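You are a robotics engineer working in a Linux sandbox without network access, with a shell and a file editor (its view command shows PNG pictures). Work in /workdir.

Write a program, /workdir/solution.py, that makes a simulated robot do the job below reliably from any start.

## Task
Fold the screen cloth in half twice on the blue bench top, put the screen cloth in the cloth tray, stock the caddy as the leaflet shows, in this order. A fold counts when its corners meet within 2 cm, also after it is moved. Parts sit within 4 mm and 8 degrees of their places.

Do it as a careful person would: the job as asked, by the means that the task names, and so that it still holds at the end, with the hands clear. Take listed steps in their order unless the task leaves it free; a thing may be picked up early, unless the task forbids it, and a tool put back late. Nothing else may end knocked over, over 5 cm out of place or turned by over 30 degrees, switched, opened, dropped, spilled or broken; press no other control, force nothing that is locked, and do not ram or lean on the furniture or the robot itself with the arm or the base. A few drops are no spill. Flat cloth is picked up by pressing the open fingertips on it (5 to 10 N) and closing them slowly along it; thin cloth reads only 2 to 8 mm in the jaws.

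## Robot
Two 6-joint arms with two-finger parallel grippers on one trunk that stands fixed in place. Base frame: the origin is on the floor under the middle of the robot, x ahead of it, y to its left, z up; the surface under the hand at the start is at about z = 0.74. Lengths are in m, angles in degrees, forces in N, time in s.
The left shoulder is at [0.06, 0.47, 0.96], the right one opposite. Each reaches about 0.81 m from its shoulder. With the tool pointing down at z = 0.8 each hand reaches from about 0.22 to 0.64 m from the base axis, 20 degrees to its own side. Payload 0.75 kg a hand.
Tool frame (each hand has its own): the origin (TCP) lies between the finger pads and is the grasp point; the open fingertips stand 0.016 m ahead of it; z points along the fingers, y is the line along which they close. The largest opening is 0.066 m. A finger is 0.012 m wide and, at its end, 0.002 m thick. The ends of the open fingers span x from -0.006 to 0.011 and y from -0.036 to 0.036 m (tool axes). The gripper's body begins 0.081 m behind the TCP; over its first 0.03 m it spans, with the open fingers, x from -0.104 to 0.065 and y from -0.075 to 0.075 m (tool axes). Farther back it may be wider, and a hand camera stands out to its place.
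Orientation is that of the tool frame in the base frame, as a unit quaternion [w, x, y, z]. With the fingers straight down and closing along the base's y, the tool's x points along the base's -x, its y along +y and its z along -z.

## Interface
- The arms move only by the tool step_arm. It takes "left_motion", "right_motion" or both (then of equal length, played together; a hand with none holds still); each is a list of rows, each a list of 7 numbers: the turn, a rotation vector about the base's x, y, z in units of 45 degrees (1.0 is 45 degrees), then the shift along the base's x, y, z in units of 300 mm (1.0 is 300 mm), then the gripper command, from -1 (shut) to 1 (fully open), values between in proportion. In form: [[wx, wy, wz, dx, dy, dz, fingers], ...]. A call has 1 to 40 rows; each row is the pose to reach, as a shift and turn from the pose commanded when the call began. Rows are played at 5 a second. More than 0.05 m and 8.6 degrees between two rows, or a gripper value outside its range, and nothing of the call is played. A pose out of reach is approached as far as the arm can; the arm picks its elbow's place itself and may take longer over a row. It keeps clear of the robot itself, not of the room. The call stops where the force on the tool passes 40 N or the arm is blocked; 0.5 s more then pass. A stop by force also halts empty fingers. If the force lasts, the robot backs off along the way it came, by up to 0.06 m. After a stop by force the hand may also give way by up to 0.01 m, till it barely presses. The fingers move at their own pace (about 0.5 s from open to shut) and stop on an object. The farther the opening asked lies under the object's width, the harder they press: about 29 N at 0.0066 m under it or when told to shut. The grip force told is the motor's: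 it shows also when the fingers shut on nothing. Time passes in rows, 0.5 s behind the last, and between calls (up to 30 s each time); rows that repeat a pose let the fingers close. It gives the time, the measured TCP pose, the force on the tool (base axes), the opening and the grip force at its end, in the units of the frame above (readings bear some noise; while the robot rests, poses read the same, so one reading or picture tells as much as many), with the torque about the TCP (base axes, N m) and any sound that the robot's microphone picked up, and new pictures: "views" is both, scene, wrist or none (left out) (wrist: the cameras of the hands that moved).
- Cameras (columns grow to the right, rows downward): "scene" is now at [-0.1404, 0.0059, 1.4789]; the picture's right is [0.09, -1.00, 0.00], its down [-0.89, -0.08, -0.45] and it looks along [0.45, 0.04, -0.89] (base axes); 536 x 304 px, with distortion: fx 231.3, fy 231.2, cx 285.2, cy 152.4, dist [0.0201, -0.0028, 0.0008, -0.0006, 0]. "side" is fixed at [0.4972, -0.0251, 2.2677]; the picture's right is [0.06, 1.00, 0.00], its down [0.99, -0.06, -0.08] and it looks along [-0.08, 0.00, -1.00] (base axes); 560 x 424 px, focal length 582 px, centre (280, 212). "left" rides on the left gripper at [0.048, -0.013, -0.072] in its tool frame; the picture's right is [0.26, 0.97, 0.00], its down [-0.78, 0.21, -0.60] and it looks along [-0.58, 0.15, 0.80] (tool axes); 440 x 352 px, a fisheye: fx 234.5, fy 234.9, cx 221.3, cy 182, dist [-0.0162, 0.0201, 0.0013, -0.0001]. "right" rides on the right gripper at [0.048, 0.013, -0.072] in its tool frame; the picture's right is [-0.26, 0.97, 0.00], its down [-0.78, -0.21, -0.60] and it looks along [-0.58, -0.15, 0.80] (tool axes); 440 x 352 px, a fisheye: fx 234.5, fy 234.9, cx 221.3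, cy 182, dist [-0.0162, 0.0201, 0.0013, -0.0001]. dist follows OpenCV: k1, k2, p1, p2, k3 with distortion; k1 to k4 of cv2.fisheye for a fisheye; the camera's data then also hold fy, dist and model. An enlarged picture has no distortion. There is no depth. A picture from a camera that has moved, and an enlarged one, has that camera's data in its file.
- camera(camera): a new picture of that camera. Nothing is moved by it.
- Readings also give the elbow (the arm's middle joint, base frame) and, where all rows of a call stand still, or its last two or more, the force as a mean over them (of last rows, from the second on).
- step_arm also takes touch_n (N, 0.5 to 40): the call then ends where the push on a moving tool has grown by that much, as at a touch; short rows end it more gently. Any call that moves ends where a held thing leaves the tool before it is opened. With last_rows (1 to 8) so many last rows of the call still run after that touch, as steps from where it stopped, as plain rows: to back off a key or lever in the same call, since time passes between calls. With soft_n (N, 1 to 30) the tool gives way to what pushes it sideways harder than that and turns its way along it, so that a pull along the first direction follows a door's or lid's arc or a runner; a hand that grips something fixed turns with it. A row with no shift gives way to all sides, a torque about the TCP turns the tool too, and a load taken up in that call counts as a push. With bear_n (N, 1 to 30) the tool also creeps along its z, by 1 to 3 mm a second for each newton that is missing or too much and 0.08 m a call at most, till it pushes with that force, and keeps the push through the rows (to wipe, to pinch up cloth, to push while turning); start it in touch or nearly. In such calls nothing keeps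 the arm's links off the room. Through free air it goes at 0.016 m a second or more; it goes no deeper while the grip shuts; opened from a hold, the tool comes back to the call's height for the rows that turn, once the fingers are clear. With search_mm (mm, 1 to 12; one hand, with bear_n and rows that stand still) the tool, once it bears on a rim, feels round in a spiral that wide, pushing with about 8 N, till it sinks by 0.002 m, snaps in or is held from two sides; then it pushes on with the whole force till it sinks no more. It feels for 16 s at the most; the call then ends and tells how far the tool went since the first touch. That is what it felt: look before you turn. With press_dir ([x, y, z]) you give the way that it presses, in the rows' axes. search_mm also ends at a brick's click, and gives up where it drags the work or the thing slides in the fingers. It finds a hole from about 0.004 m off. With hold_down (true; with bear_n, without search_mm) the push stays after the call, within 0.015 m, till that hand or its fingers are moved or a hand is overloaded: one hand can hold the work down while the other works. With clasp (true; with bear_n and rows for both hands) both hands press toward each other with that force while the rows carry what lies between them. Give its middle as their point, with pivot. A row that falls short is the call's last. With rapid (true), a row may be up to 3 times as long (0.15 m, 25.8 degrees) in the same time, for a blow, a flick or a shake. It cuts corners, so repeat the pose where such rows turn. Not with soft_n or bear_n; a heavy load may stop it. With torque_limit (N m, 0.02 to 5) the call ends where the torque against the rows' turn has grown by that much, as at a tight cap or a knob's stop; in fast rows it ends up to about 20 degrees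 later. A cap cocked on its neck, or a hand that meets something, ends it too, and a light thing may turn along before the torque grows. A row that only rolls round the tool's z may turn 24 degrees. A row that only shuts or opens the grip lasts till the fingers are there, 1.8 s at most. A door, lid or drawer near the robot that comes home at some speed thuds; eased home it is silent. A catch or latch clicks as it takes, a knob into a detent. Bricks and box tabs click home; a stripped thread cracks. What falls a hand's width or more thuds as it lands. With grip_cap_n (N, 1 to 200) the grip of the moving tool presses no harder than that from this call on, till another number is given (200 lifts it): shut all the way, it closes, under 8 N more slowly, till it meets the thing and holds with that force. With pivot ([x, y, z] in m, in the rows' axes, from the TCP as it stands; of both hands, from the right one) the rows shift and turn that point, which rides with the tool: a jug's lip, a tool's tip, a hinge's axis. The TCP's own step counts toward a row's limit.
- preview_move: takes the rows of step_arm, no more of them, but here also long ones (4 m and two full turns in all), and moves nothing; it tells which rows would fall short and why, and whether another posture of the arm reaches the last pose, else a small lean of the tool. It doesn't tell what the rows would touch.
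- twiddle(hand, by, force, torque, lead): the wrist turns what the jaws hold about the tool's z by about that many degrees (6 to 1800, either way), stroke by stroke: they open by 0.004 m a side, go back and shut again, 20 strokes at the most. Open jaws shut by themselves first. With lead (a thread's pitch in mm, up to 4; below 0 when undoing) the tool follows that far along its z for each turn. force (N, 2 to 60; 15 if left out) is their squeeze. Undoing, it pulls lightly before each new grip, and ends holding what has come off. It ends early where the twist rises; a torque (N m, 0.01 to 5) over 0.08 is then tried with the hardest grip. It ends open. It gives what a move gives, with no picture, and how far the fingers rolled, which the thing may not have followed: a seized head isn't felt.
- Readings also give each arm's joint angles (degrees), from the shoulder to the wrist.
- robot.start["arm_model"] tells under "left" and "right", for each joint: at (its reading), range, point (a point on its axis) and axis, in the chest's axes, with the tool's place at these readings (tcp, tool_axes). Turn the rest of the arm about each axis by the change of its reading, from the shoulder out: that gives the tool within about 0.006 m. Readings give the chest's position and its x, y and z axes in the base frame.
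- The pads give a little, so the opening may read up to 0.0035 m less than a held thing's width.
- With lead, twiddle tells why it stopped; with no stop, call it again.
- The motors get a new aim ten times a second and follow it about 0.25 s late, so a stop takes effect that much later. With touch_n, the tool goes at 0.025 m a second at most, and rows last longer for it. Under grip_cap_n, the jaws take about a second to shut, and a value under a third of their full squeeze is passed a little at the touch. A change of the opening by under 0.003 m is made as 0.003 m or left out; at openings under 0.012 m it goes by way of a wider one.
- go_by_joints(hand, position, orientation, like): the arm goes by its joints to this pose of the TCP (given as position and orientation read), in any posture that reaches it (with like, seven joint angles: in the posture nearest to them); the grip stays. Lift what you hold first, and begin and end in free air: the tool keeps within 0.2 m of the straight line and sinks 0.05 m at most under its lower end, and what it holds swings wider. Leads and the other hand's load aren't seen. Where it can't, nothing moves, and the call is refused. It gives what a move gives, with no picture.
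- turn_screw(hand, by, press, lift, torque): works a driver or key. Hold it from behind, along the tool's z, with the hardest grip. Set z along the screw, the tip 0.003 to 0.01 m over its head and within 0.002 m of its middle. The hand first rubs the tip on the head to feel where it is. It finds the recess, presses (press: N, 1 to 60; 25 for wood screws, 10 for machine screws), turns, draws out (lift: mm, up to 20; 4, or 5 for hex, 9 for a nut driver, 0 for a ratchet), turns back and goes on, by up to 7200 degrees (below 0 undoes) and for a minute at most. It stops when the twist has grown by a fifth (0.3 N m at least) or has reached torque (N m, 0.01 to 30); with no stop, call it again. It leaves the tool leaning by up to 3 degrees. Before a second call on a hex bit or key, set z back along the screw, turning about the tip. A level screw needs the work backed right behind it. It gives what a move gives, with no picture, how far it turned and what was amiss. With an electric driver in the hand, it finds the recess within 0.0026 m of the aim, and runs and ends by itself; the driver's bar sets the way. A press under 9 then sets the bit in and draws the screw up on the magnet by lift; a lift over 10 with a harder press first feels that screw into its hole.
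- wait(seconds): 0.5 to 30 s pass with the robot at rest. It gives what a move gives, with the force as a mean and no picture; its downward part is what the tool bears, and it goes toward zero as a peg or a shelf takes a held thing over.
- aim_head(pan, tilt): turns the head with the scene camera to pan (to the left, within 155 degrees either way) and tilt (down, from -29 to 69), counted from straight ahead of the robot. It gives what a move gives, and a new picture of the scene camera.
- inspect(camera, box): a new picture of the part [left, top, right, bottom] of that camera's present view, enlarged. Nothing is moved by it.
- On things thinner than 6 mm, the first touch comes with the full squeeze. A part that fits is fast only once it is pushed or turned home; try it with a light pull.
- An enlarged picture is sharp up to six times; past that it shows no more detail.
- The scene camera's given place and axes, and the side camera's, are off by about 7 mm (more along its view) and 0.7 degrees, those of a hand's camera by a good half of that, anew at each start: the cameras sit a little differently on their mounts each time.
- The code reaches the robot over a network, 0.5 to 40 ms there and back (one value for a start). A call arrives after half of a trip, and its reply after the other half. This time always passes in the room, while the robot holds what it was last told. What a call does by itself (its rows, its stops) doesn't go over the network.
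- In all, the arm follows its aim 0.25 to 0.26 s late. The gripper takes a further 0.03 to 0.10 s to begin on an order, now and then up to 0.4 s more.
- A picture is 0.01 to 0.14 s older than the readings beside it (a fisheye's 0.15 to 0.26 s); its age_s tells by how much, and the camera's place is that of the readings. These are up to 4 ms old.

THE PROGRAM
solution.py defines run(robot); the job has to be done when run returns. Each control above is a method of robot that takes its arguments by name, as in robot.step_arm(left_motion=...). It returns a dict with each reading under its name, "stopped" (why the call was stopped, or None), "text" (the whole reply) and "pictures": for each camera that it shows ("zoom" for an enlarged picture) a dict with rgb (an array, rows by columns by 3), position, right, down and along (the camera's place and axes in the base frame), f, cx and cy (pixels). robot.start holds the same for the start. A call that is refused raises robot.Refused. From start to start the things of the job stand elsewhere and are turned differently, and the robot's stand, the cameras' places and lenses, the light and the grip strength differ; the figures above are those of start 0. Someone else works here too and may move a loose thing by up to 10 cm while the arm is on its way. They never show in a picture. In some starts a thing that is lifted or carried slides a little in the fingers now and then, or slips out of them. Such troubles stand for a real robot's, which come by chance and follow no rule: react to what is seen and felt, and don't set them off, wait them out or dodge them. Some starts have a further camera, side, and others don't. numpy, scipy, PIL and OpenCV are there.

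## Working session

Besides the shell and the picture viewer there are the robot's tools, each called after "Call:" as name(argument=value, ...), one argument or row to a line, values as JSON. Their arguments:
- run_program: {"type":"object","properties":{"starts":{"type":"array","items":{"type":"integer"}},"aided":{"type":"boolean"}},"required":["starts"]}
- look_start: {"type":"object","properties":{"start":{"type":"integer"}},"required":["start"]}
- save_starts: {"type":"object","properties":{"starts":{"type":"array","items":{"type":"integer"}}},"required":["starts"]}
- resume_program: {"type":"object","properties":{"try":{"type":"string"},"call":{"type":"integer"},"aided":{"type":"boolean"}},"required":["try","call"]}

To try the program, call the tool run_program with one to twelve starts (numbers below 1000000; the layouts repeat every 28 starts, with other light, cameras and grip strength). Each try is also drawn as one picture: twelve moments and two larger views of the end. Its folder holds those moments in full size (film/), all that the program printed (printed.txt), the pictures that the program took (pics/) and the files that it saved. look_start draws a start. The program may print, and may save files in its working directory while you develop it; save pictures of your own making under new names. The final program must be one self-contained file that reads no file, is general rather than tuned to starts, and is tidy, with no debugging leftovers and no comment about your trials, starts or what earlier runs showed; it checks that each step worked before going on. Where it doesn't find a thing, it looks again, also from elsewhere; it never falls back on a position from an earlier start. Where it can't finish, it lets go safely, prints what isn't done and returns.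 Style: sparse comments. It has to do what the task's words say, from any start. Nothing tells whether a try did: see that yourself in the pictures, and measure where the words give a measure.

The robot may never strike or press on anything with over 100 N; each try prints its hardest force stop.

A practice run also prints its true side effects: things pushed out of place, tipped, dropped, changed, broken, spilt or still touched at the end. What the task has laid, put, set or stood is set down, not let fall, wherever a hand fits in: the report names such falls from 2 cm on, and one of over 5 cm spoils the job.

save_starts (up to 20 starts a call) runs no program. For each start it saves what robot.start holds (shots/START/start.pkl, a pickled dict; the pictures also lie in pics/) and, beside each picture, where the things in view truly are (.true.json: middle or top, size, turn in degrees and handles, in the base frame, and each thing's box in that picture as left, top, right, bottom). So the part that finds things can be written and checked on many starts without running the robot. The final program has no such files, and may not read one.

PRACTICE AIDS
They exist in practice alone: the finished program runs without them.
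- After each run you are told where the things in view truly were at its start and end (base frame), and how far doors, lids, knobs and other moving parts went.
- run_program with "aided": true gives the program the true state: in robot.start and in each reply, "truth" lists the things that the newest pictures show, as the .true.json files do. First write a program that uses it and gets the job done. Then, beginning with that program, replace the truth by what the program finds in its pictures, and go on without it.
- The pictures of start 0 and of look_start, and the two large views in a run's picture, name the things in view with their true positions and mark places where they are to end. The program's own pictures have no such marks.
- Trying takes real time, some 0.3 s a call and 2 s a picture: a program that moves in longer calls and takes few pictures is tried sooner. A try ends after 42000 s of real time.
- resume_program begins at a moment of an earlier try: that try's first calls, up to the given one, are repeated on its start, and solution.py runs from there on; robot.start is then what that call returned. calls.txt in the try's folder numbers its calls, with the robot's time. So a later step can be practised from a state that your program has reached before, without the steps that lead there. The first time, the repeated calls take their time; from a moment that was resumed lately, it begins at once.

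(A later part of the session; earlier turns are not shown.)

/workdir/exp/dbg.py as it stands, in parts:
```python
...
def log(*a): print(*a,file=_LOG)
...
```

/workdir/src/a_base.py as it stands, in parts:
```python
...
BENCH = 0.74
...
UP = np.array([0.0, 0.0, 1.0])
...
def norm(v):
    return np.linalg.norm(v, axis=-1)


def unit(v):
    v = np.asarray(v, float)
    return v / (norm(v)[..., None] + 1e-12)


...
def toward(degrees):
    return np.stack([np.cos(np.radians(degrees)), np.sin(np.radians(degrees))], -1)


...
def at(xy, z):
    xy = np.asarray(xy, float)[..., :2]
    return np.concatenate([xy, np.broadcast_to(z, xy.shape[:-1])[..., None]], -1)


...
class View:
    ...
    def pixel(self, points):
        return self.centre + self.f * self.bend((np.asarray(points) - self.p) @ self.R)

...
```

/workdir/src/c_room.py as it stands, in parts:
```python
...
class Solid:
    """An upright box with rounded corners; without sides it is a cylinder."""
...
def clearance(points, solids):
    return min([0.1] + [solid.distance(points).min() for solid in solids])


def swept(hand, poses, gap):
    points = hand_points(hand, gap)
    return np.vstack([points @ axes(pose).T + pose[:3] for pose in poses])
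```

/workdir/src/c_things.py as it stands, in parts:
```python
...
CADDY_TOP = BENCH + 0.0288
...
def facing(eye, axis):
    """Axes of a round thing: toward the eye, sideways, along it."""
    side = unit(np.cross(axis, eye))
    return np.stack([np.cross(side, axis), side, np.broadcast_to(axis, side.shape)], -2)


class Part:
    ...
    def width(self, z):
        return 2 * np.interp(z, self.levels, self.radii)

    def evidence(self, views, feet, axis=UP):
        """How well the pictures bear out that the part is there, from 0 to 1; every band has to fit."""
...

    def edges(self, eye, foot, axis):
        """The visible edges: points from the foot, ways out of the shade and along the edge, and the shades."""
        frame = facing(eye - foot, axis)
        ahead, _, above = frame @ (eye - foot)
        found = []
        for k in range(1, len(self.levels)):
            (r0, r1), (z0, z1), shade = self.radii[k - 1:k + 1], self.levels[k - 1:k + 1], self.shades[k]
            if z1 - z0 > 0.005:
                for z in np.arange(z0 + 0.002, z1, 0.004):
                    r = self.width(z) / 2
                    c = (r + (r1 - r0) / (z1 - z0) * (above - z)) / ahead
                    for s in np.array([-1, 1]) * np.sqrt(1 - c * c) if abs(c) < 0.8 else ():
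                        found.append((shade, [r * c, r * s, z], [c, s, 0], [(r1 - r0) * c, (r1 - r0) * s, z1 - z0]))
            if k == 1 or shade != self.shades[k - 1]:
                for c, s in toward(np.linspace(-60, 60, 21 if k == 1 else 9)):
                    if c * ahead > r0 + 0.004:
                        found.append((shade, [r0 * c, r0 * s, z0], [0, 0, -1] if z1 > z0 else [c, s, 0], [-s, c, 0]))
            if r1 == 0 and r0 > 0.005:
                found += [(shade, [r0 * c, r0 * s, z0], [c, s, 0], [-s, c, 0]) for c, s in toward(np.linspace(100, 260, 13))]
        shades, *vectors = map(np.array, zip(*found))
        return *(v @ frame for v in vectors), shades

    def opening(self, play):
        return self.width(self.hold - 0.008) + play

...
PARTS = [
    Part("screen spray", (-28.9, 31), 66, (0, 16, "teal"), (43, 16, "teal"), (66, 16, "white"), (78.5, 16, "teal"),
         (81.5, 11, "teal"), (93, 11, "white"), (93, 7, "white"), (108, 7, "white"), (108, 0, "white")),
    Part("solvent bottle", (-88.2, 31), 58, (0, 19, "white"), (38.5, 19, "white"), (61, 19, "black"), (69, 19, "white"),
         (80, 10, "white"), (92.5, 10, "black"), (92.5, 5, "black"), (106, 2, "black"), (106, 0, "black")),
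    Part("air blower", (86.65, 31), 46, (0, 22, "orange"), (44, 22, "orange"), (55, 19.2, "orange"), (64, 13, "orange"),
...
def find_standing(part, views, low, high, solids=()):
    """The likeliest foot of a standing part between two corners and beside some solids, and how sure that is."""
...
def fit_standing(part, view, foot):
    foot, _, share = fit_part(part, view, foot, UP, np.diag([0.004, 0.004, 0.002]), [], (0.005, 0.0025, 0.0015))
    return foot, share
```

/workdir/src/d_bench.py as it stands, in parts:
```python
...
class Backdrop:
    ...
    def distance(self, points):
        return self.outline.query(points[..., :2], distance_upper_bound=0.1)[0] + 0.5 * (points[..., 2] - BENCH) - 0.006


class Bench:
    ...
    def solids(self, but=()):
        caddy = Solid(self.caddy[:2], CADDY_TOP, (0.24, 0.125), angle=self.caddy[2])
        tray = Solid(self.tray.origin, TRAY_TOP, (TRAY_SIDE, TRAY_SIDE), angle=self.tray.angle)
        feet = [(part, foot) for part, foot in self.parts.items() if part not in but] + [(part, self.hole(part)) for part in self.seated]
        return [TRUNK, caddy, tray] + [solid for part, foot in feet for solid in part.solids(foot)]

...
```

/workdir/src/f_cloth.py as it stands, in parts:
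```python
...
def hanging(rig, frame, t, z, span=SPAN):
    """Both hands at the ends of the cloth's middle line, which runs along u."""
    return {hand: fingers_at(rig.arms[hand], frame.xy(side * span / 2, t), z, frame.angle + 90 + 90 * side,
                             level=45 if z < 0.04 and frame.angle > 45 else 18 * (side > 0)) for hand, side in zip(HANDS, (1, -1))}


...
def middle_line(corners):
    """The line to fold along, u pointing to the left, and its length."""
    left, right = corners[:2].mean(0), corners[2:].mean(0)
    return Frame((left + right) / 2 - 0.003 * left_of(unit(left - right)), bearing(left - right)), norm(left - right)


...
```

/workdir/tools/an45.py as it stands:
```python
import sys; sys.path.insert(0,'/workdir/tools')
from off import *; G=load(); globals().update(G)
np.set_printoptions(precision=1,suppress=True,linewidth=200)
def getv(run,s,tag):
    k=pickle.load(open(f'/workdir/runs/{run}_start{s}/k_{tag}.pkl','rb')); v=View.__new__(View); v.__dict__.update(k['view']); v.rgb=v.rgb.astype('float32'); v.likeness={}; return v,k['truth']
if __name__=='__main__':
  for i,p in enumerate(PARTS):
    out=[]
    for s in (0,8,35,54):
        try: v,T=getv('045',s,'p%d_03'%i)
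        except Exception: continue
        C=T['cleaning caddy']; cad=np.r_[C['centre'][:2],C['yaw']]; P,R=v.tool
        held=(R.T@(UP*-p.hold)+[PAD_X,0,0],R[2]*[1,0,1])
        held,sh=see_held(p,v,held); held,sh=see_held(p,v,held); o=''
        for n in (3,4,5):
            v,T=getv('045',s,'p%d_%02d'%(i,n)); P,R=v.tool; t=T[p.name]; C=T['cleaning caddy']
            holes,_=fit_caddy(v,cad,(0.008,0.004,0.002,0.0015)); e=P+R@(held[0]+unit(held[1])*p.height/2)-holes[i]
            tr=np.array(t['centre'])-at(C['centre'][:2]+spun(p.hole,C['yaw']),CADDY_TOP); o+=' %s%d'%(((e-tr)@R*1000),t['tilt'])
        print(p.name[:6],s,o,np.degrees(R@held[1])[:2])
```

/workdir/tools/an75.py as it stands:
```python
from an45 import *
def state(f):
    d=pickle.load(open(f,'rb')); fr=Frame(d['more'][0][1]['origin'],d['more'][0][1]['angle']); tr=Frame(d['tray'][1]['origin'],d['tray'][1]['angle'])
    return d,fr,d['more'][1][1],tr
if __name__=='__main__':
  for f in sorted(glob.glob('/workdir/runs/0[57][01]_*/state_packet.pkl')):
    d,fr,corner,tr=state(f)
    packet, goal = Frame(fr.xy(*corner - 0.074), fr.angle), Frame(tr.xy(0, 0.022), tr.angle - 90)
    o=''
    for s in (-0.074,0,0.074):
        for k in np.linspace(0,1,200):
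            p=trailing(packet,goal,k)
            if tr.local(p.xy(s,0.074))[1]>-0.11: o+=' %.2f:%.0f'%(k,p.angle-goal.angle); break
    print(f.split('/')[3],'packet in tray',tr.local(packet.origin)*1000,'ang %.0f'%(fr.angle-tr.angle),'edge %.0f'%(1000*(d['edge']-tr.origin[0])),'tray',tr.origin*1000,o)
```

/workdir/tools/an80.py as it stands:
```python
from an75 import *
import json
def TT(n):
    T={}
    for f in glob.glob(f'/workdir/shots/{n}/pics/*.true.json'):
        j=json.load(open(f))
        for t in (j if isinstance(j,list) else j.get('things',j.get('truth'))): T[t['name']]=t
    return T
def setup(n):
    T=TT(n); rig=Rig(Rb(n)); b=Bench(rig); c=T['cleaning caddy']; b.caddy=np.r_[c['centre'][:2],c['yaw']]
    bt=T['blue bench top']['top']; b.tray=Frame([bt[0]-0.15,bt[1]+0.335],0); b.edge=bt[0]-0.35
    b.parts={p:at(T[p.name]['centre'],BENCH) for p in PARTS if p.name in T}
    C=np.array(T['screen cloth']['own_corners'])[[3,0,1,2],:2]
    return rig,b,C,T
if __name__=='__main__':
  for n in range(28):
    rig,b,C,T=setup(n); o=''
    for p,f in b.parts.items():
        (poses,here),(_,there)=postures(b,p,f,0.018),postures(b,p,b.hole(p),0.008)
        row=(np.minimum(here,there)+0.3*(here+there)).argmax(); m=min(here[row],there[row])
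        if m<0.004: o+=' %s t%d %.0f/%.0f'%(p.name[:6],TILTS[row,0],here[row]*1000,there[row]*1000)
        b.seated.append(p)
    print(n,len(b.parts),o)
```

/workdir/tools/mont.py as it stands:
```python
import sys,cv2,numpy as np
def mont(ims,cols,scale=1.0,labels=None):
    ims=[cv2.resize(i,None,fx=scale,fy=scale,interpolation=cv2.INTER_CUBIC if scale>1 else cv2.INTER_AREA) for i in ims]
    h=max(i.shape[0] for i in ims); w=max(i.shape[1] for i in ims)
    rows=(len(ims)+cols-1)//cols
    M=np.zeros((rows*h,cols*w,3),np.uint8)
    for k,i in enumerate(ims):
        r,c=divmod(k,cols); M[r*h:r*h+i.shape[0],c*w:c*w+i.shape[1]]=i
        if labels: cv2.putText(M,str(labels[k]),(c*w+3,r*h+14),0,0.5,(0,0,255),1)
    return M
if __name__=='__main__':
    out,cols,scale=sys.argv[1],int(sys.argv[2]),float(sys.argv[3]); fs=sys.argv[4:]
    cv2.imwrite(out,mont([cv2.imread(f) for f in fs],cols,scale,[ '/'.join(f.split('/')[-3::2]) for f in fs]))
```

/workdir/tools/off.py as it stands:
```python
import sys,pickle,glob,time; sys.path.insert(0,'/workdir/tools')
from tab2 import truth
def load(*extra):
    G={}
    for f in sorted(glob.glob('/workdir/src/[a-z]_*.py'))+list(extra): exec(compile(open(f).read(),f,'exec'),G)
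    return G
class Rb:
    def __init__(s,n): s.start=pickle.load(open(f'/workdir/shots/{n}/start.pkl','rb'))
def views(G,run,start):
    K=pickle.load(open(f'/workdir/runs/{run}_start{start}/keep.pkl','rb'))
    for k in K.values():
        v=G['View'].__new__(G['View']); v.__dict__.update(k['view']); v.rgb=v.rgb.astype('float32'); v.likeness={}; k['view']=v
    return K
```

View /workdir/runs/074_start137/film.png

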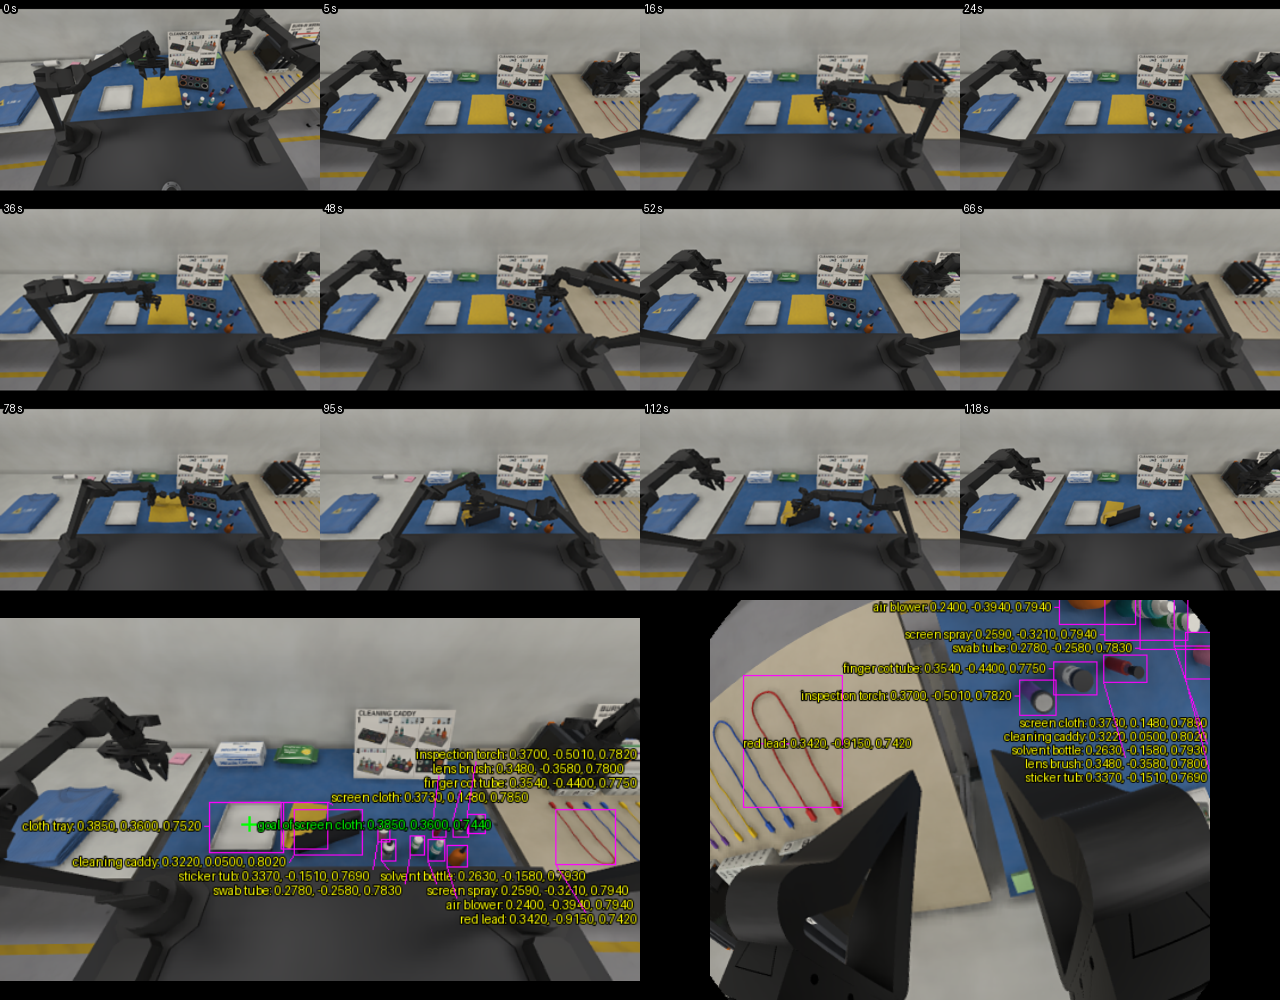

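```bash
cd /workdir && d=runs/074_start137; ls $d/film; python3 tools/mont.py /tmp/m.png 2 1.2 $d/s_040z.png $d/s_052z.png $d/s_057z.png $d/s_038r.png; cd tools; python3 - <<'E'
from an45 import *
np.set_printoptions(precision=3)
for tag in ('040z','052z','057z'):
    v,T=getv('074',137,tag); print(tag,T['cleaning caddy'])
print(T['screen cloth'])
v,T=getv('074',137,'040z'); print(T['screen cloth']['own_corners'])
E
```

```text
00_0s.png
01_5s.png
02_16s.png
03_24s.png
04_36s.png
05_48s.png
06_52s.png
07_66s.png
08_78s.png
09_95s.png
10_112s.png
11_118s.png
040z {'name': 'cleaning caddy', 'centre': [0.483, -0.25, 0.754], 'size': [0.24, 0.125, 0.028], 'yaw': 74.0, 'tilt': 0, 'foot_top_z': [0.74, 0.768]}
052z {'name': 'cleaning caddy', 'centre': [0.32, 0.085, 0.813], 'size': [0.24, 0.125, 0.028], 'yaw': 103.0, 'tilt': 93, 'foot_top_z': [0.74, 0.886]}
057z {'name': 'cleaning caddy', 'centre': [0.322, 0.05, 0.802], 'size': [0.24, 0.125, 0.028], 'yaw': 110.0, 'tilt': 90, 'foot_top_z': [0.74, 0.865]}
{'name': 'screen cloth', 'centre': [0.374, 0.147, 0.787], 'corners': [[0.512, 0.204, 0.743], [0.244, 0.187, 0.836], [0.277, 0.094, 0.866], [0.491, 0.056, 0.741]], 'top_z': 0.882, 'own_corners': [[0.512, 0.204, 0.743], [0.244, 0.187, 0.836], [0.247, 0.169, 0.817], [0.502, 0.204, 0.741]], 'lies_open': 0.39}
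[[0.287, 0.172, 0.741], [0.287, -0.126, 0.741], [0.586, -0.121, 0.742], [0.584, 0.168, 0.741]]
```

View /tmp/m.png

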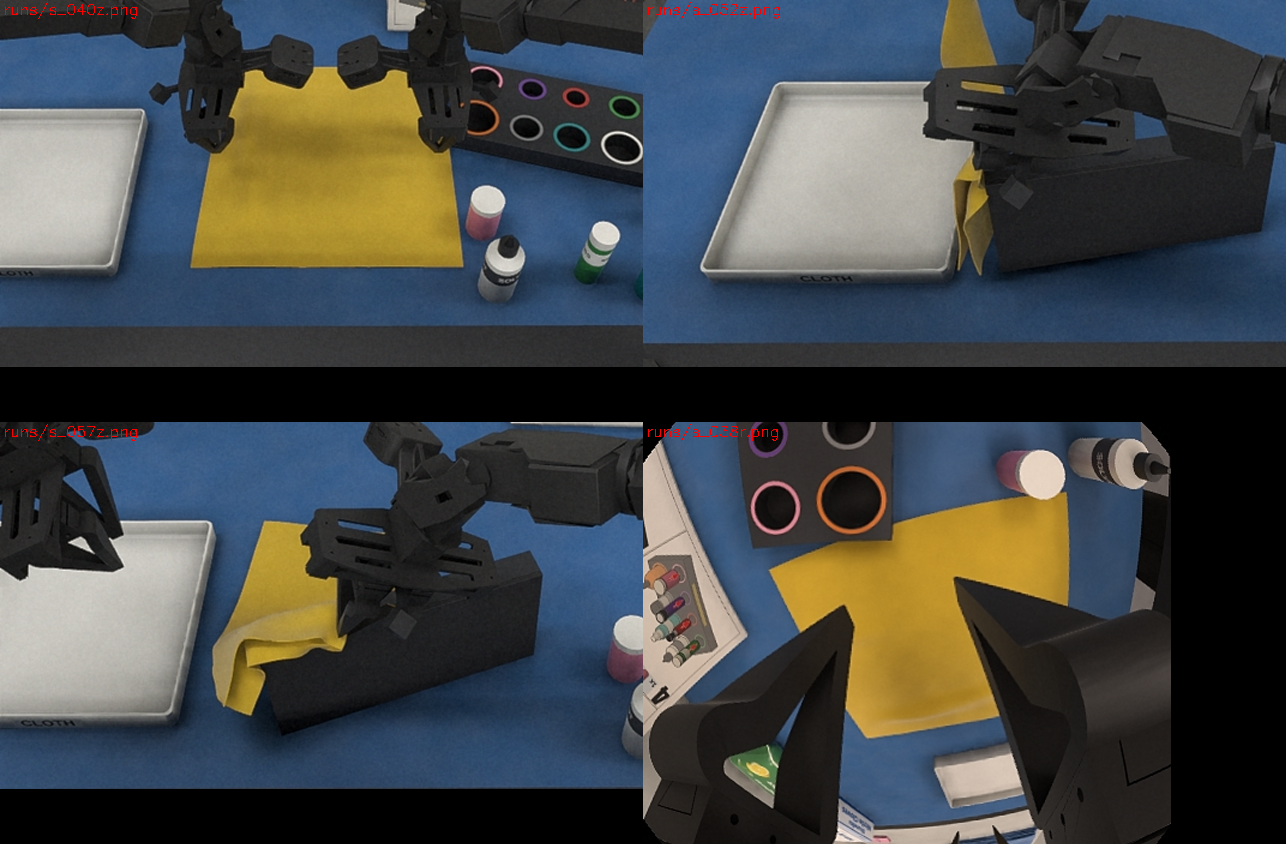

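```bash
cd /workdir/tools && cat > an83.py <<'E'
from an80 import *
for n in range(28):
    rig,b,C,T=setup(n)
    cad=Solid(b.caddy[:2],CADDY_TOP,(0.24,0.125),angle=b.caddy[2])
    line,length=middle_line(C)
    edge=np.linspace(C[2],C[3],61)
    d=cad.distance(at(edge,BENCH+0.002)); k=d.argmin()
    pinch=swept("right",[hanging(rig,line,0,z,length-0.036)["right"] for z in (0,0.03,0.06)],0.04)
    dp=min((min(s.distance(at(edge,BENCH+0.002)).min() for s in p.solids(f)),p.name) for p,f in b.parts.items())
    print(n,'caddy',b.caddy.round(3).tolist(),'cloth gap %.0f at %.0f'%(d[k]*1000,k*5-150),'hand %.0f'%(1000*clearance(pinch,[cad])),'part %.0f %s'%(dp[0]*1000,dp[1]), 'tray %.0f'%(1000*clearance(at(np.linspace(C[0],C[1],61),BENCH),b.solids()[2:3])))
E
python3 an83.py; python3 - <<'E'
from an45 import *
v,T=getv('074',137,'004z'); print(T['cleaning caddy'])
E
```

```text
0 caddy [0.556, -0.33, -74.0] cloth gap 105 at 115 hand 100 part 18 air blower tray 52
1 caddy [0.59, -0.249, -90.0] cloth gap 61 at 40 hand 57 part 51 screen spray tray 20
2 caddy [0.577, -0.279, -90.0] cloth gap 8 at 15 hand 12 part 17 sticker tub tray 53
3 caddy [0.546, -0.325, -91.0] cloth gap 76 at 20 hand 67 part 51 air blower tray 34
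4 caddy [0.465, -0.237, -92.0] cloth gap 130 at -20 hand 73 part 30 inspection torch tray 37
5 caddy [0.605, -0.385, -91.0] cloth gap 104 at 20 hand 81 part 19 screen spray tray 68
6 caddy [0.524, -0.254, -99.0] cloth gap 100 at 30 hand 67 part 24 inspection torch tray 33
7 caddy [0.491, -0.402, -100.0] cloth gap 142 at -5 hand 100 part 21 sticker tub tray 29
8 caddy [0.576, -0.251, -91.0] cloth gap 82 at 40 hand 59 part 19 solvent bottle tray 49
9 caddy [0.507, -0.409, -89.0] cloth gap 198 at 100 hand 100 part 42 sticker tub tray 34
10 caddy [0.546, -0.3, 111.0] cloth gap 158 at 85 hand 100 part 18 sticker tub tray 14
11 caddy [0.422, -0.049, -177.0] cloth gap 32 at -110 hand 17 part 42 lens brush tray 52
12 caddy [0.508, -0.132, -95.0] cloth gap 20 at 100 hand 58 part 31 sticker tub tray 46
13 caddy [0.472, -0.172, -92.0] cloth gap 45 at -60 hand 14 part 36 solvent bottle tray 35
14 caddy [0.511, -0.208, -101.0] cloth gap 101 at 60 hand 87 part 24 air blower tray 28
15 caddy [0.585, -0.282, -89.0] cloth gap 78 at 40 hand 75 part 26 screen spray tray 42
16 caddy [0.533, -0.369, 97.0] cloth gap 200 at 140 hand 100 part 15 air blower tray 55
17 caddy [0.518, -0.411, -89.0] cloth gap 211 at 150 hand 100 part 51 swab tube tray 30
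18 caddy [0.569, -0.259, -99.0] cloth gap 93 at 25 hand 46 part 55 swab tube tray 45
19 caddy [0.554, -0.308, -65.0] cloth gap 163 at 120 hand 100 part 45 swab tube tray 21
20 caddy [0.467, -0.262, 93.0] cloth gap 62 at 150 hand 66 part 58 screen spray tray 29
21 caddy [0.525, -0.125, -81.0] cloth gap 80 at 135 hand 10 part 53 solvent bottle tray 32
22 caddy [0.577, -0.285, -97.0] cloth gap 26 at 115 hand 75 part 36 screen spray tray 41
23 caddy [0.56, -0.219, 105.0] cloth gap 50 at 115 hand 45 part 17 finger cot tube tray 49
24 caddy [0.517, -0.223, -94.0] cloth gap 73 at 20 hand 55 part 26 swab tube tray 23
25 caddy [0.483, -0.249, 74.0] cloth gap -5 at 25 hand -0 part 8 sticker tub tray 78
26 caddy [0.604, -0.38, 75.0] cloth gap 169 at 70 hand 100 part 26 lens brush tray 37
27 caddy [0.486, -0.272, -84.0] cloth gap 79 at -25 hand 64 part 60 inspection torch tray 17
{'name': 'cleaning caddy', 'centre': [0.483, -0.25, 0.754], 'size': [0.24, 0.125, 0.028], 'yaw': 74.0, 'tilt': 0, 'foot_top_z': [0.74, 0.768]}
```

```bash
cd /workdir && d=runs/074_start139; python3 tools/mont.py /tmp/m.png 3 1.0 $d/s_116r.png $d/s_118r.png runs/074_start124/s_340r.png runs/074_start124/s_360r.png runs/074_start121/s_115r.png runs/074_start126/s_036r.png
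```

```text
(no output)
```

View /tmp/m.png

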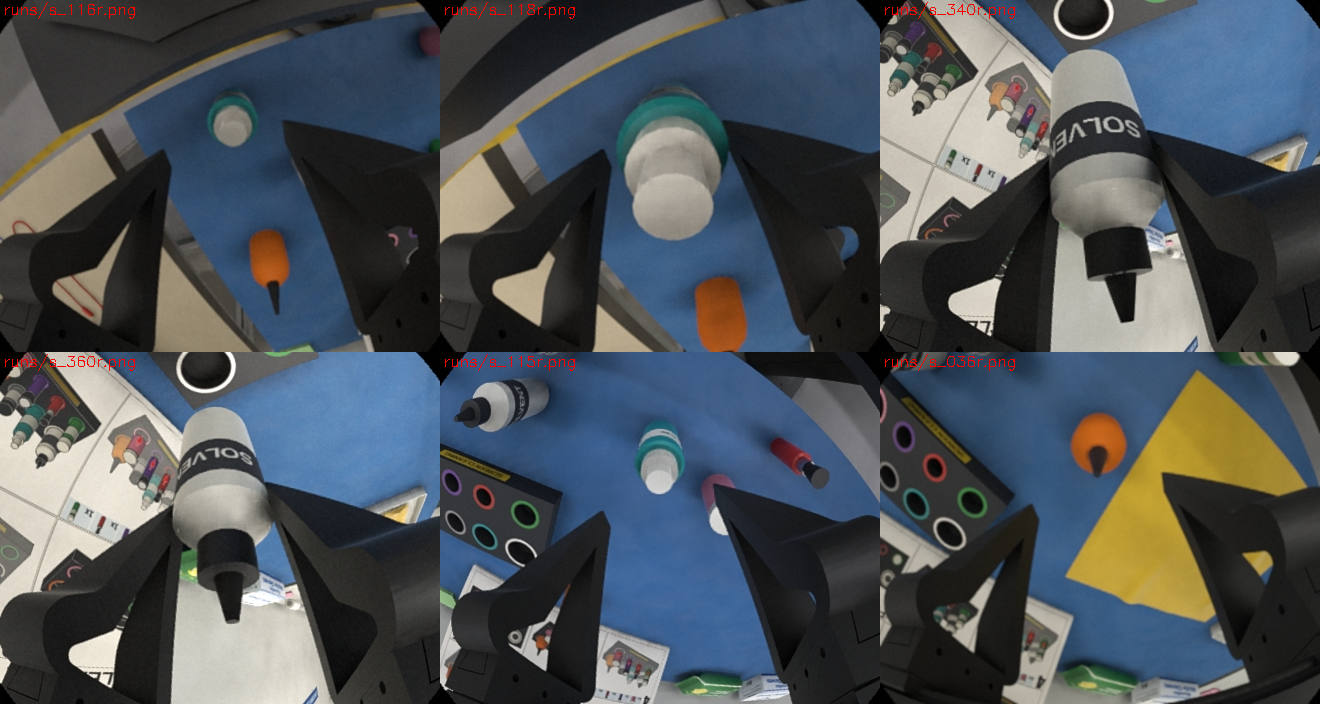

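```bash
cd /workdir/tools && cat an72.py; cat ov.py | head -30; cat off.py; ls -d ../runs/07* | tr '\n' ' '
```

```text
from an45 import *
import re
ims=[]
for d in sorted(glob.glob('/workdir/runs/05[01]_*')):
    run,s=d.split('/')[-1].split('_start'); name=None
    for l in open(d+'/log.txt'):
        if l.startswith('N --- '): p=[p for p in PARTS if p.name in l][0]
        if l.startswith('P stand'):
            tag=re.search(r'#(\d+)',l).group(1).zfill(3)+'r'
            v,T=getv(run,s,tag); c=np.array(T[p.name]['centre'][:2])
            if T[p.name]['tilt']>3: continue
            f,sure=find_standing(p,[v],c-0.03,c+0.03); f2,sh=fit_standing(p,v,f)
            if sure<0.6 or sh<0.3:
                print(run,s,tag,p.name,'%.2f %.2f'%(sure,sh),(f2[:2]-c)*1000)
                im=v.rgb.astype(np.uint8).copy(); e=p.edges(v.p,f2,UP)[0]+f2
                x,y=v.pixel(f2+UP*0.05).astype(int)
                im=cv2.resize(im,None,fx=2,fy=2,interpolation=cv2.INTER_CUBIC)
                for q in v.pixel(e): cv2.circle(im,tuple((2*q+0.5).astype(int).tolist()),1,(255,0,0),-1)
                ims.append(cv2.copyMakeBorder(im,300,300,300,300,0)[2*y+100:2*y+500,2*x+150:2*x+450])
cv2.imwrite('/tmp/m.png',np.hstack(ims[:5])[...,::-1])
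from off import *
import numpy as np, cv2
def overlay(G,v,p,foot,axis=np.array([0,0,1.]),S=5,size=260,draw=True):
    unit=G['unit']; c=v.pixel(foot+axis*p.height/2); eye=unit(v.p-foot); side=unit(np.cross(axis,eye)); fr=np.cross(side,axis)
    A=np.array([[S,0,size/2-S*c[0]],[0,S,size*0.7-S*c[1]]]); im=cv2.warpAffine(v.rgb,A,(size,int(size*1.4)),flags=cv2.INTER_CUBIC).clip(0,255).astype(np.uint8).copy()
    if draw:
      for z,r in zip(p.levels,p.radii):
        for a in np.radians(np.arange(-100,101,20)):
            q=v.pixel(foot+axis*z+r*(np.cos(a)*fr+np.sin(a)*side))@A[:,:2].T+A[:,2]; cv2.circle(im,tuple(np.round(q).astype(int).tolist()),1,(255,255,0),-1)
    return im
import sys,pickle,glob,time; sys.path.insert(0,'/workdir/tools')
from tab2 import truth
def load(*extra):
    G={}
    for f in sorted(glob.glob('/workdir/src/[a-z]_*.py'))+list(extra): exec(compile(open(f).read(),f,'exec'),G)
    return G
class Rb:
    def __init__(s,n): s.start=pickle.load(open(f'/workdir/shots/{n}/start.pkl','rb'))
def views(G,run,start):
    K=pickle.load(open(f'/workdir/runs/{run}_start{start}/keep.pkl','rb'))
    for k in K.values():
        v=G['View'].__new__(G['View']); v.__dict__.update(k['view']); v.rgb=v.rgb.astype('float32'); v.likeness={}; k['view']=v
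    return K
../runs/070_start85 ../runs/070_start86 ../runs/070_start87 ../runs/070_start88 ../runs/070_start89 ../runs/070_start90 ../runs/070_start91 ../runs/070_start92 ../runs/071_start92 ../runs/072_start92 ../runs/073_start91 ../runs/074_start116 ../runs/074_start120 ../runs/074_start121 ../runs/074_start123 ../runs/074_start124 ../runs/074_start125 ../runs/074_start126 ../runs/074_start129 ../runs/074_start132 ../runs/074_start133 ../runs/074_start137 ../runs/074_start139 
```

```bash
cd /workdir && cp -r src old/src_074 && python3 - <<'E'
import re
s=open('src/c_things.py').read()
a=s.index('    def edges(self, eye, foot, axis):'); b=s.index('    def opening(self, play):')
new='''    def edges(self, eye, foot, axis):
        """The visible edges: points from the foot, ways out of the shade and along the edge, and the shades."""
        frame = facing(eye - foot, axis)
        eye = frame @ (eye - foot)
        found, hidden_below = [], 2
        for k in range(1, len(self.levels)):
            (r0, r1), (z0, z1), shade = self.radii[k - 1:k + 1], self.levels[k - 1:k + 1], self.shades[k]
            hidden = (r0 + (r1 - r0) / (z1 - z0 + 1e-6) * (eye[2] - z0)) / eye[0]
            if z1 - z0 > 0.005 and abs(hidden) < 0.8:
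                for z in np.arange(z0 + 0.002, z1, 0.004):
                    for c, s in toward(np.degrees(np.arccos(hidden)) * np.array([-1, 1])):
                        found.append((shade, [c * self.width(z) / 2, s * self.width(z) / 2, z], [c, s, 0], [(r1 - r0) * c, (r1 - r0) * s, z1 - z0]))
            for c, s in toward(np.arange(0, 360, 7.5 if k == 1 else 15)) if r0 > 0.006 else ():
                if c > hidden + max(0.35, 0.004 / eye[0]) and (c < hidden_below or shade != self.shades[k - 1]):
                    found.append((shade, [r0 * c, r0 * s, z0], unit([(r0 - r1) * c, (r0 - r1) * s, z0 - z1]), [-s, c, 0]))
            hidden_below = hidden
        shades, *vectors = map(np.array, zip(*found))
        sight = vectors[0][:, None] + (eye - vectors[0])[:, None] * np.linspace(0.02, 0.6, 30)[:, None]
        free = (norm(sight[..., :2]) > self.width(sight[..., 2]) / 2 - 0.0005).all(1) | ((sight[..., 2] > self.height).all(1))
        free = ((norm(sight[..., :2]) > self.width(sight[..., 2]) / 2 - 0.0005) | (sight[..., 2] > self.height)).all(1)
        return *(v[free] @ frame for v in vectors), shades[free]

'''
new=new.replace('''        free = (norm(sight[..., :2]) > self.width(sight[..., 2]) / 2 - 0.0005).all(1) | ((sight[..., 2] > self.height).all(1))
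''','')
open('src/c_things.py','w').write(s[:a]+new+s[b:])
E
cat > tools/an84.py <<'E'
from an45 import *
import re
O={}
for f in sorted(glob.glob('/workdir/old/src_074/[a-z]_*.py')): exec(compile(open(f).read(),f,'exec'),O)
def draw(v,p,f2,ax=UP):
    im=cv2.resize(v.rgb.astype(np.uint8),None,fx=2,fy=2,interpolation=cv2.INTER_CUBIC); e=p.edges(v.p,f2,ax)[0]+f2
    x,y=v.pixel(f2+ax*0.06).astype(int)
    for q in v.pixel(e): cv2.circle(im,tuple((2*q+0.5).astype(int).tolist()),1,(255,0,0),-1)
    return cv2.copyMakeBorder(im,300,300,300,300,0)[2*y+110:2*y+490,2*x+160:2*x+440]
if __name__=='__main__':
  ims=[]; res=[]
  for d in sorted(glob.glob('/workdir/runs/074_*')+glob.glob('/workdir/runs/070_*')):
    run,s=d.split('/')[-1].split('_start')
    for l in open(d+'/log.txt'):
        if l.startswith('N --- '): i=[k for k,p in enumerate(PARTS) if p.name in l][0]; p=PARTS[i]; po=O['PARTS'][i]; tl=l.split('[')[1].split(']')[0]
        if l.startswith('P stand') or l.startswith('P down'):
            tag=re.search(r'#(\d+)',l).group(1).zfill(3)+'r'
            v,T=getv(run,s,tag); c=np.array(T[p.name]['centre'][:2])
            if T[p.name]['tilt']>3: continue
            if l.startswith('P stand'):
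                f,sure=find_standing(p,[v],c-0.03,c+0.03); fo=f
            f,sh=fit_standing(p,v,at(f,BENCH)); fo,sho=O['fit_standing'](po,v,at(fo,BENCH))
            res.append((i,l[2]=='d',sh,sho,*(f-at(c,BENCH))*1000,*(fo-at(c,BENCH))*1000))
            if norm(f-fo)>0.002 or sh<0.35:
                print(run,s,tag,l[2:7],p.name,tl,'%.2f new %.2f old %.2f'%(sure,sh,sho),(f-at(c,BENCH))*1000,(fo-at(c,BENCH))*1000); ims.append(draw(v,p,f))
  res=np.array(res)
  for i,p in enumerate(PARTS):
    for dn in (0,1):
        r=res[(res[:,0]==i)&(res[:,1]==dn)]; print(p.name,dn,len(r),'share',r[:,2:4].mean(0)*100,'min',r[:,2:4].min(0)*100,'diff',np.abs(r[:,4:7]-r[:,7:]).mean(0))
  from mont import mont
  cv2.imwrite('/tmp/m.png',mont(ims[:12],6,0.8)[...,::-1])
E
cd tools && time python3 an84.py
```

```text
070 85 175r stand solvent bottle -11.6  40.  0.65 new 0.24 old 0.23 [ 2.   4.8 -1.6] [ 1.4  4.8 -0.8]
070 85 242r stand inspection torch 15.2  0.  0.68 new 0.30 old 0.33 [3.9 4.4 0.3] [3.5 4.4 1. ]
070 86 154r stand air blower 13.2  0.  0.75 new 0.59 old 0.55 [-2.  -1.4 -5. ] [-1.6 -1.5 -1.1]
070 87 134r stand solvent bottle -5.4  5.  0.72 new 0.41 old 0.51 [ 1.7 -1.  -0.5] [ 1.1 -1.2  2.6]
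070 87 200r stand inspection torch 33.6  0.  0.74 new 0.52 old 0.39 [ 0.1 -2.9 -3.8] [ 0.2 -2.8  2.9]
070 88 130r stand screen spray 5. 0. 0.77 new 0.41 old 0.49 [ 4.5 -4.8  2.3] [ 5.4 -5.   0.2]
070 88 219r stand inspection torch 65.1  0.  0.66 new 0.32 old 0.32 [ 0.7 -2.6  0.7] [ 0.6 -2.7  1. ]
070 88 221r down  inspection torch 65.1  0.  0.66 new 0.45 old 0.44 [ 0.1 -4.  -2.6] [-0.4 -4.7  1.9]
070 90 227r down  inspection torch 60.8  0.  0.75 new 0.62 old 0.58 [ 2.4 -0.7 -1.6] [ 1.4 -1.3  2.6]
070 91 158r stand air blower 26.2  0.  0.76 new 0.61 old 0.54 [ 1.3 -0.3 -4.3] [ 1.4 -0.4 -1.6]
070 91 214r stand inspection torch -6.3  0.  0.53 new 0.24 old 0.23 [ 0.9 -2.4  1.3] [ 0.8 -2.5  1.6]
070 91 216r down  inspection torch -6.3  0.  0.53 new 0.34 old 0.21 [ 0.6 -2.7 -2.2] [ 2.5 -3.  -0.4]
070 91 247r stand swab tube  -3.5 -15.  0.51 new 0.00 old 0.00 [-16.5  13.8   0. ] [-16.5  13.8   0. ]
070 91 249r down  swab tube  -3.5 -15.  0.51 new 0.04 old 0.00 [-16.6  12.4   0.1] [-16.5  13.8   0. ]
070 92 049r stand solvent bottle 47.  0. 0.66 new 0.51 old 0.58 [ 2.9  2.2 -1.6] [2.7 2.  1.1]
074 116 150r down  solvent bottle  -4.9 -15.  0.66 new 0.42 old 0.54 [ 0.7 -6.6 -4.1] [ 0.1 -6.  -1.4]
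074 116 165r stand air blower 62.6  0.  0.73 new 0.61 old 0.54 [ 2.1 -4.5 -5. ] [ 2.1 -4.5 -2.1]
074 116 219r stand inspection torch 64.  0. 0.65 new 0.30 old 0.34 [ 0.6 -3.7  0. ] [ 0.5 -3.8  0.4]
074 116 221r down  inspection torch 64.  0. 0.65 new 0.55 old 0.37 [ 1.5 -4.6 -3.9] [ 0.5 -5.3  0.9]
074 120 149r stand screen spray  5.8 10.  0.81 new 0.47 old 0.47 [5.5 3.4 4.4] [6.8 3.1 2.3]
074 120 169r stand solvent bottle -12.5  35.  0.75 new 0.33 old 0.26 [ 6.2  4.  -0.9] [5.  4.4 0.8]
074 120 240r stand inspection torch 27.3  0.  0.64 new 0.23 old 0.23 [6.3 3.9 2.7] [6.1 3.8 3.3]
074 120 275r stand swab tube 32.1  5.  0.65 new 0.43 old 0.35 [1.3 4.6 4.9] [3.5 4.9 1.1]
074 123 203r stand inspection torch 25.8  5.  0.74 new 0.57 old 0.51 [ 3.2  2.  -2.7] [2.7 2.  3.1]
074 125 245r stand inspection torch 34.9  0.  0.73 new 0.56 old 0.28 [-0.7  1.7 -2.7] [0.1 1.7 3. ]
074 126 036r stand air blower 54.1  0.  0.67 new 0.62 old 0.54 [ 1.3  1.9 -5.6] [ 1.2  1.9 -2. ]
074 126 044r stand air blower 54.1  0.  0.69 new 0.63 old 0.55 [ 1.   1.9 -5.5] [ 1.   1.9 -1. ]
074 126 052r stand air blower 54.  0. 0.67 new 0.62 old 0.54 [ 1.1  2.1 -5.2] [ 1.1  2.2 -1.7]
074 126 060r stand air blower 54.2  0.  0.68 new 0.63 old 0.54 [ 1.   1.8 -5. ] [ 1.   1.8 -1.5]
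074 129 197r stand inspection torch 39.4  0.  0.75 new 0.60 old 0.49 [ 0.5  1.3 -2.8] [ 0.3  1.3 -0.6]
074 132 152r stand air blower 43.3  0.  0.73 new 0.66 old 0.55 [ 0.1  1.7 -4.8] [ 0.   1.7 -1.1]
074 132 204r stand inspection torch 17.7  0.  0.63 new 0.22 old 0.28 [-0.4 -0.1 -0.8] [-0.4  0.  -1. ]
074 132 236r stand swab tube 15.7  0.  0.46 new 0.12 old 0.42 [4.9 3.6 0.3] [-2.3  2.  -0.4]
074 132 238r down  swab tube 15.7  0.  0.46 new 0.10 old 0.40 [1.7 2.5 0.5] [-2.   1.7 -2.9]
074 133 163r stand solvent bottle 78.9 40.  0.53 new 0.23 old 0.19 [-5.9 -1.6 -1.8] [-5.9 -1.6 -1.9]
074 133 184r stand air blower 182.2  10.  0.67 new 0.60 old 0.56 [-6.9 -0.4 -5.1] [-6.8 -0.4 -2.6]
074 133 234r stand inspection torch 47.9  0.  0.74 new 0.31 old 0.39 [-2.3 -0.5 -1.3] [-2.1 -0.5 -1.4]
074 133 236r down  inspection torch 47.9  0.  0.74 new 0.61 old 0.52 [-4.  -1.2 -3. ] [-4.8 -1.6  0.6]
074 139 116r stand screen spray  -8.2 -10.  0.59 new 0.14 old 0.17 [10.8 -5.8 -0.2] [10.7 -5.7  0.2]
074 139 118r down  screen spray  -8.2 -10.  0.59 new 0.12 old 0.10 [12.3 -3.6 -1. ] [10.  -5.   0.6]
074 139 126r stand screen spray  -8.1 -10.  0.59 new 0.16 old 0.22 [11.7 -2.4 -0.2] [11.7 -2.3 -0. ]
074 139 128r down  screen spray  -8.1 -10.  0.59 new 0.12 old 0.13 [10.8 -1.8  0.3] [11.1 -1.2  0.4]
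074 139 136r stand screen spray  -8.1 -10.  0.59 new 0.14 old 0.20 [11.  -0.9  0.5] [11.1 -0.8  0.5]
074 139 138r down  screen spray  -8.1 -10.  0.59 new 0.09 old 0.12 [11.8 -0.9  0.3] [11.7 -1.   0.7]
074 139 146r stand screen spray  -8.1 -10.  0.59 new 0.17 old 0.22 [10.9 -2.2  0.1] [11.  -2.   0.1]
074 139 148r down  screen spray  -8.1 -10.  0.59 new 0.08 old 0.13 [11.4 -2.6  0.3] [11.8 -1.8  0.6]
screen spray 0 27 share [51.  53.1] min [14.3 17.4] diff [0.2 0.1 0.5]
screen spray 1 23 share [58.4 62.6] min [ 8.3 10.3] diff [0.2 0.2 0.3]
solvent bottle 0 24 share [48.3 52.9] min [22.5 18.8] diff [0.2 0.1 0.7]
solvent bottle 1 24 share [65.8 73.3] min [41.6 53.8] diff [0.2 0.1 0.6]
air blower 0 18 share [62.6 59.5] min [57.7 53.9] diff [0.1 0.1 1.9]
air blower 1 14 share [71.5 74. ] min [66.2 70. ] diff [0.  0.  0.1]
finger cot tube 0 14 share [60.9 60.4] min [48.2 42.3] diff [0.1 0.1 0.3]
finger cot tube 1 14 share [68.9 67.7] min [51.4 50.5] diff [0.  0.  0.1]
sticker tub 0 15 share [62.6 67.3] min [45.8 54.9] diff [0.1 0.1 0.3]
sticker tub 1 15 share [82.3 81.1] min [54.2 49.3] diff [0.1 0.  0.1]
inspection torch 0 14 share [39.1 36.6] min [22.  23.3] diff [0.2 0.1 1.7]
inspection torch 1 14 share [58.2 55.7] min [33.7 21.1] diff [0.5 0.2 1.8]
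lens brush 0 14 share [64.1 65.3] min [40.2 39.8] diff [0.1 0.1 0.5]
lens brush 1 14 share [69.  67.5] min [47.8 48.9] diff [0.1 0.  0.1]
swab tube 0 14 share [43.6 42.4] min [0. 0.] diff [0.7 0.2 0.5]
swab tube 1 14 share [49.  48.5] min [4.2 0. ] diff [0.3 0.2 0.4]
real	0m36.342s
user	0m33.822s
sys	0m1.958s
```

```bash
cd /workdir/tools && cat > an85.py <<'E'
from an84 import *
from mont import mont
ims=[]; ims2=[]
for run,s,tag,i in (('070',91,'247r',7),('074',132,'236r',7),('074',139,'116r',0),('074',139,'118r',0),('074',120,'240r',5),('074',133,'163r',1)):
    p=PARTS[i]; v,T=getv(run,s,tag); c=at(T[p.name]['centre'],BENCH)
    best=max((fit_standing(p,v,c+[dx,dy,0]) for dx in(-.004,0,.004) for dy in(-.004,0,.004)),key=lambda f:f[1])
    f,sure=find_standing(p,[v],c[:2]-0.03,c[:2]+0.03)
    print(run,s,p.name,(best[0]-c)*1000,'%.2f'%best[1],'evid at fit %.2f'%p.evidence([v],at(best[0],BENCH)),'best %.2f'%sure,(f-c)*1000,'eye',(v.p-c)*1000)
    ims.append(draw(v,p,best[0])); 
    im=cv2.resize(v.rgb.astype(np.uint8),None,fx=4,fy=4,interpolation=cv2.INTER_CUBIC); x,y=v.pixel(c+UP*0.06).astype(int)
    ims2.append(cv2.copyMakeBorder(im,300,300,300,300,0)[4*y+110:4*y+490,4*x+160:4*x+440])
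cv2.imwrite('/tmp/m.png',mont(ims+ims2,6,0.8)[...,::-1])
E
python3 an85.py
```

```text
070 91 swab tube [-2.4 -0.2  3.4] 0.43 evid at fit 0.48 best 0.51 [-16.5  13.8   0. ] eye [-26.6  13.2 232.8]
074 132 swab tube [-2.4  1.9 -0.2] 0.48 evid at fit 0.46 best 0.46 [4.3 1.5 0. ] eye [-49.5   5.2 224.7]
074 139 screen spray [ 2.9 -0.5  2.6] 0.45 evid at fit 0.54 best 0.59 [10.5 -7.   0. ] eye [-27.5  11.8 226.2]
074 139 screen spray [2.8 0.5 1.2] 0.72 evid at fit 0.38 best 0.52 [ 7.  -7.7  0. ] eye [-18.2   9.  142.5]
074 120 inspection torch [ 5.   3.7 -1.6] 0.30 evid at fit 0.61 best 0.64 [6.1 3.8 0. ] eye [-41.4  -3.3 218.5]
074 133 solvent bottle [-5.9 -1.3 -2.1] 0.24 evid at fit 0.52 best 0.53 [-6.3 -3.1  0. ] eye [-27.7 -75.3 171.7]
```

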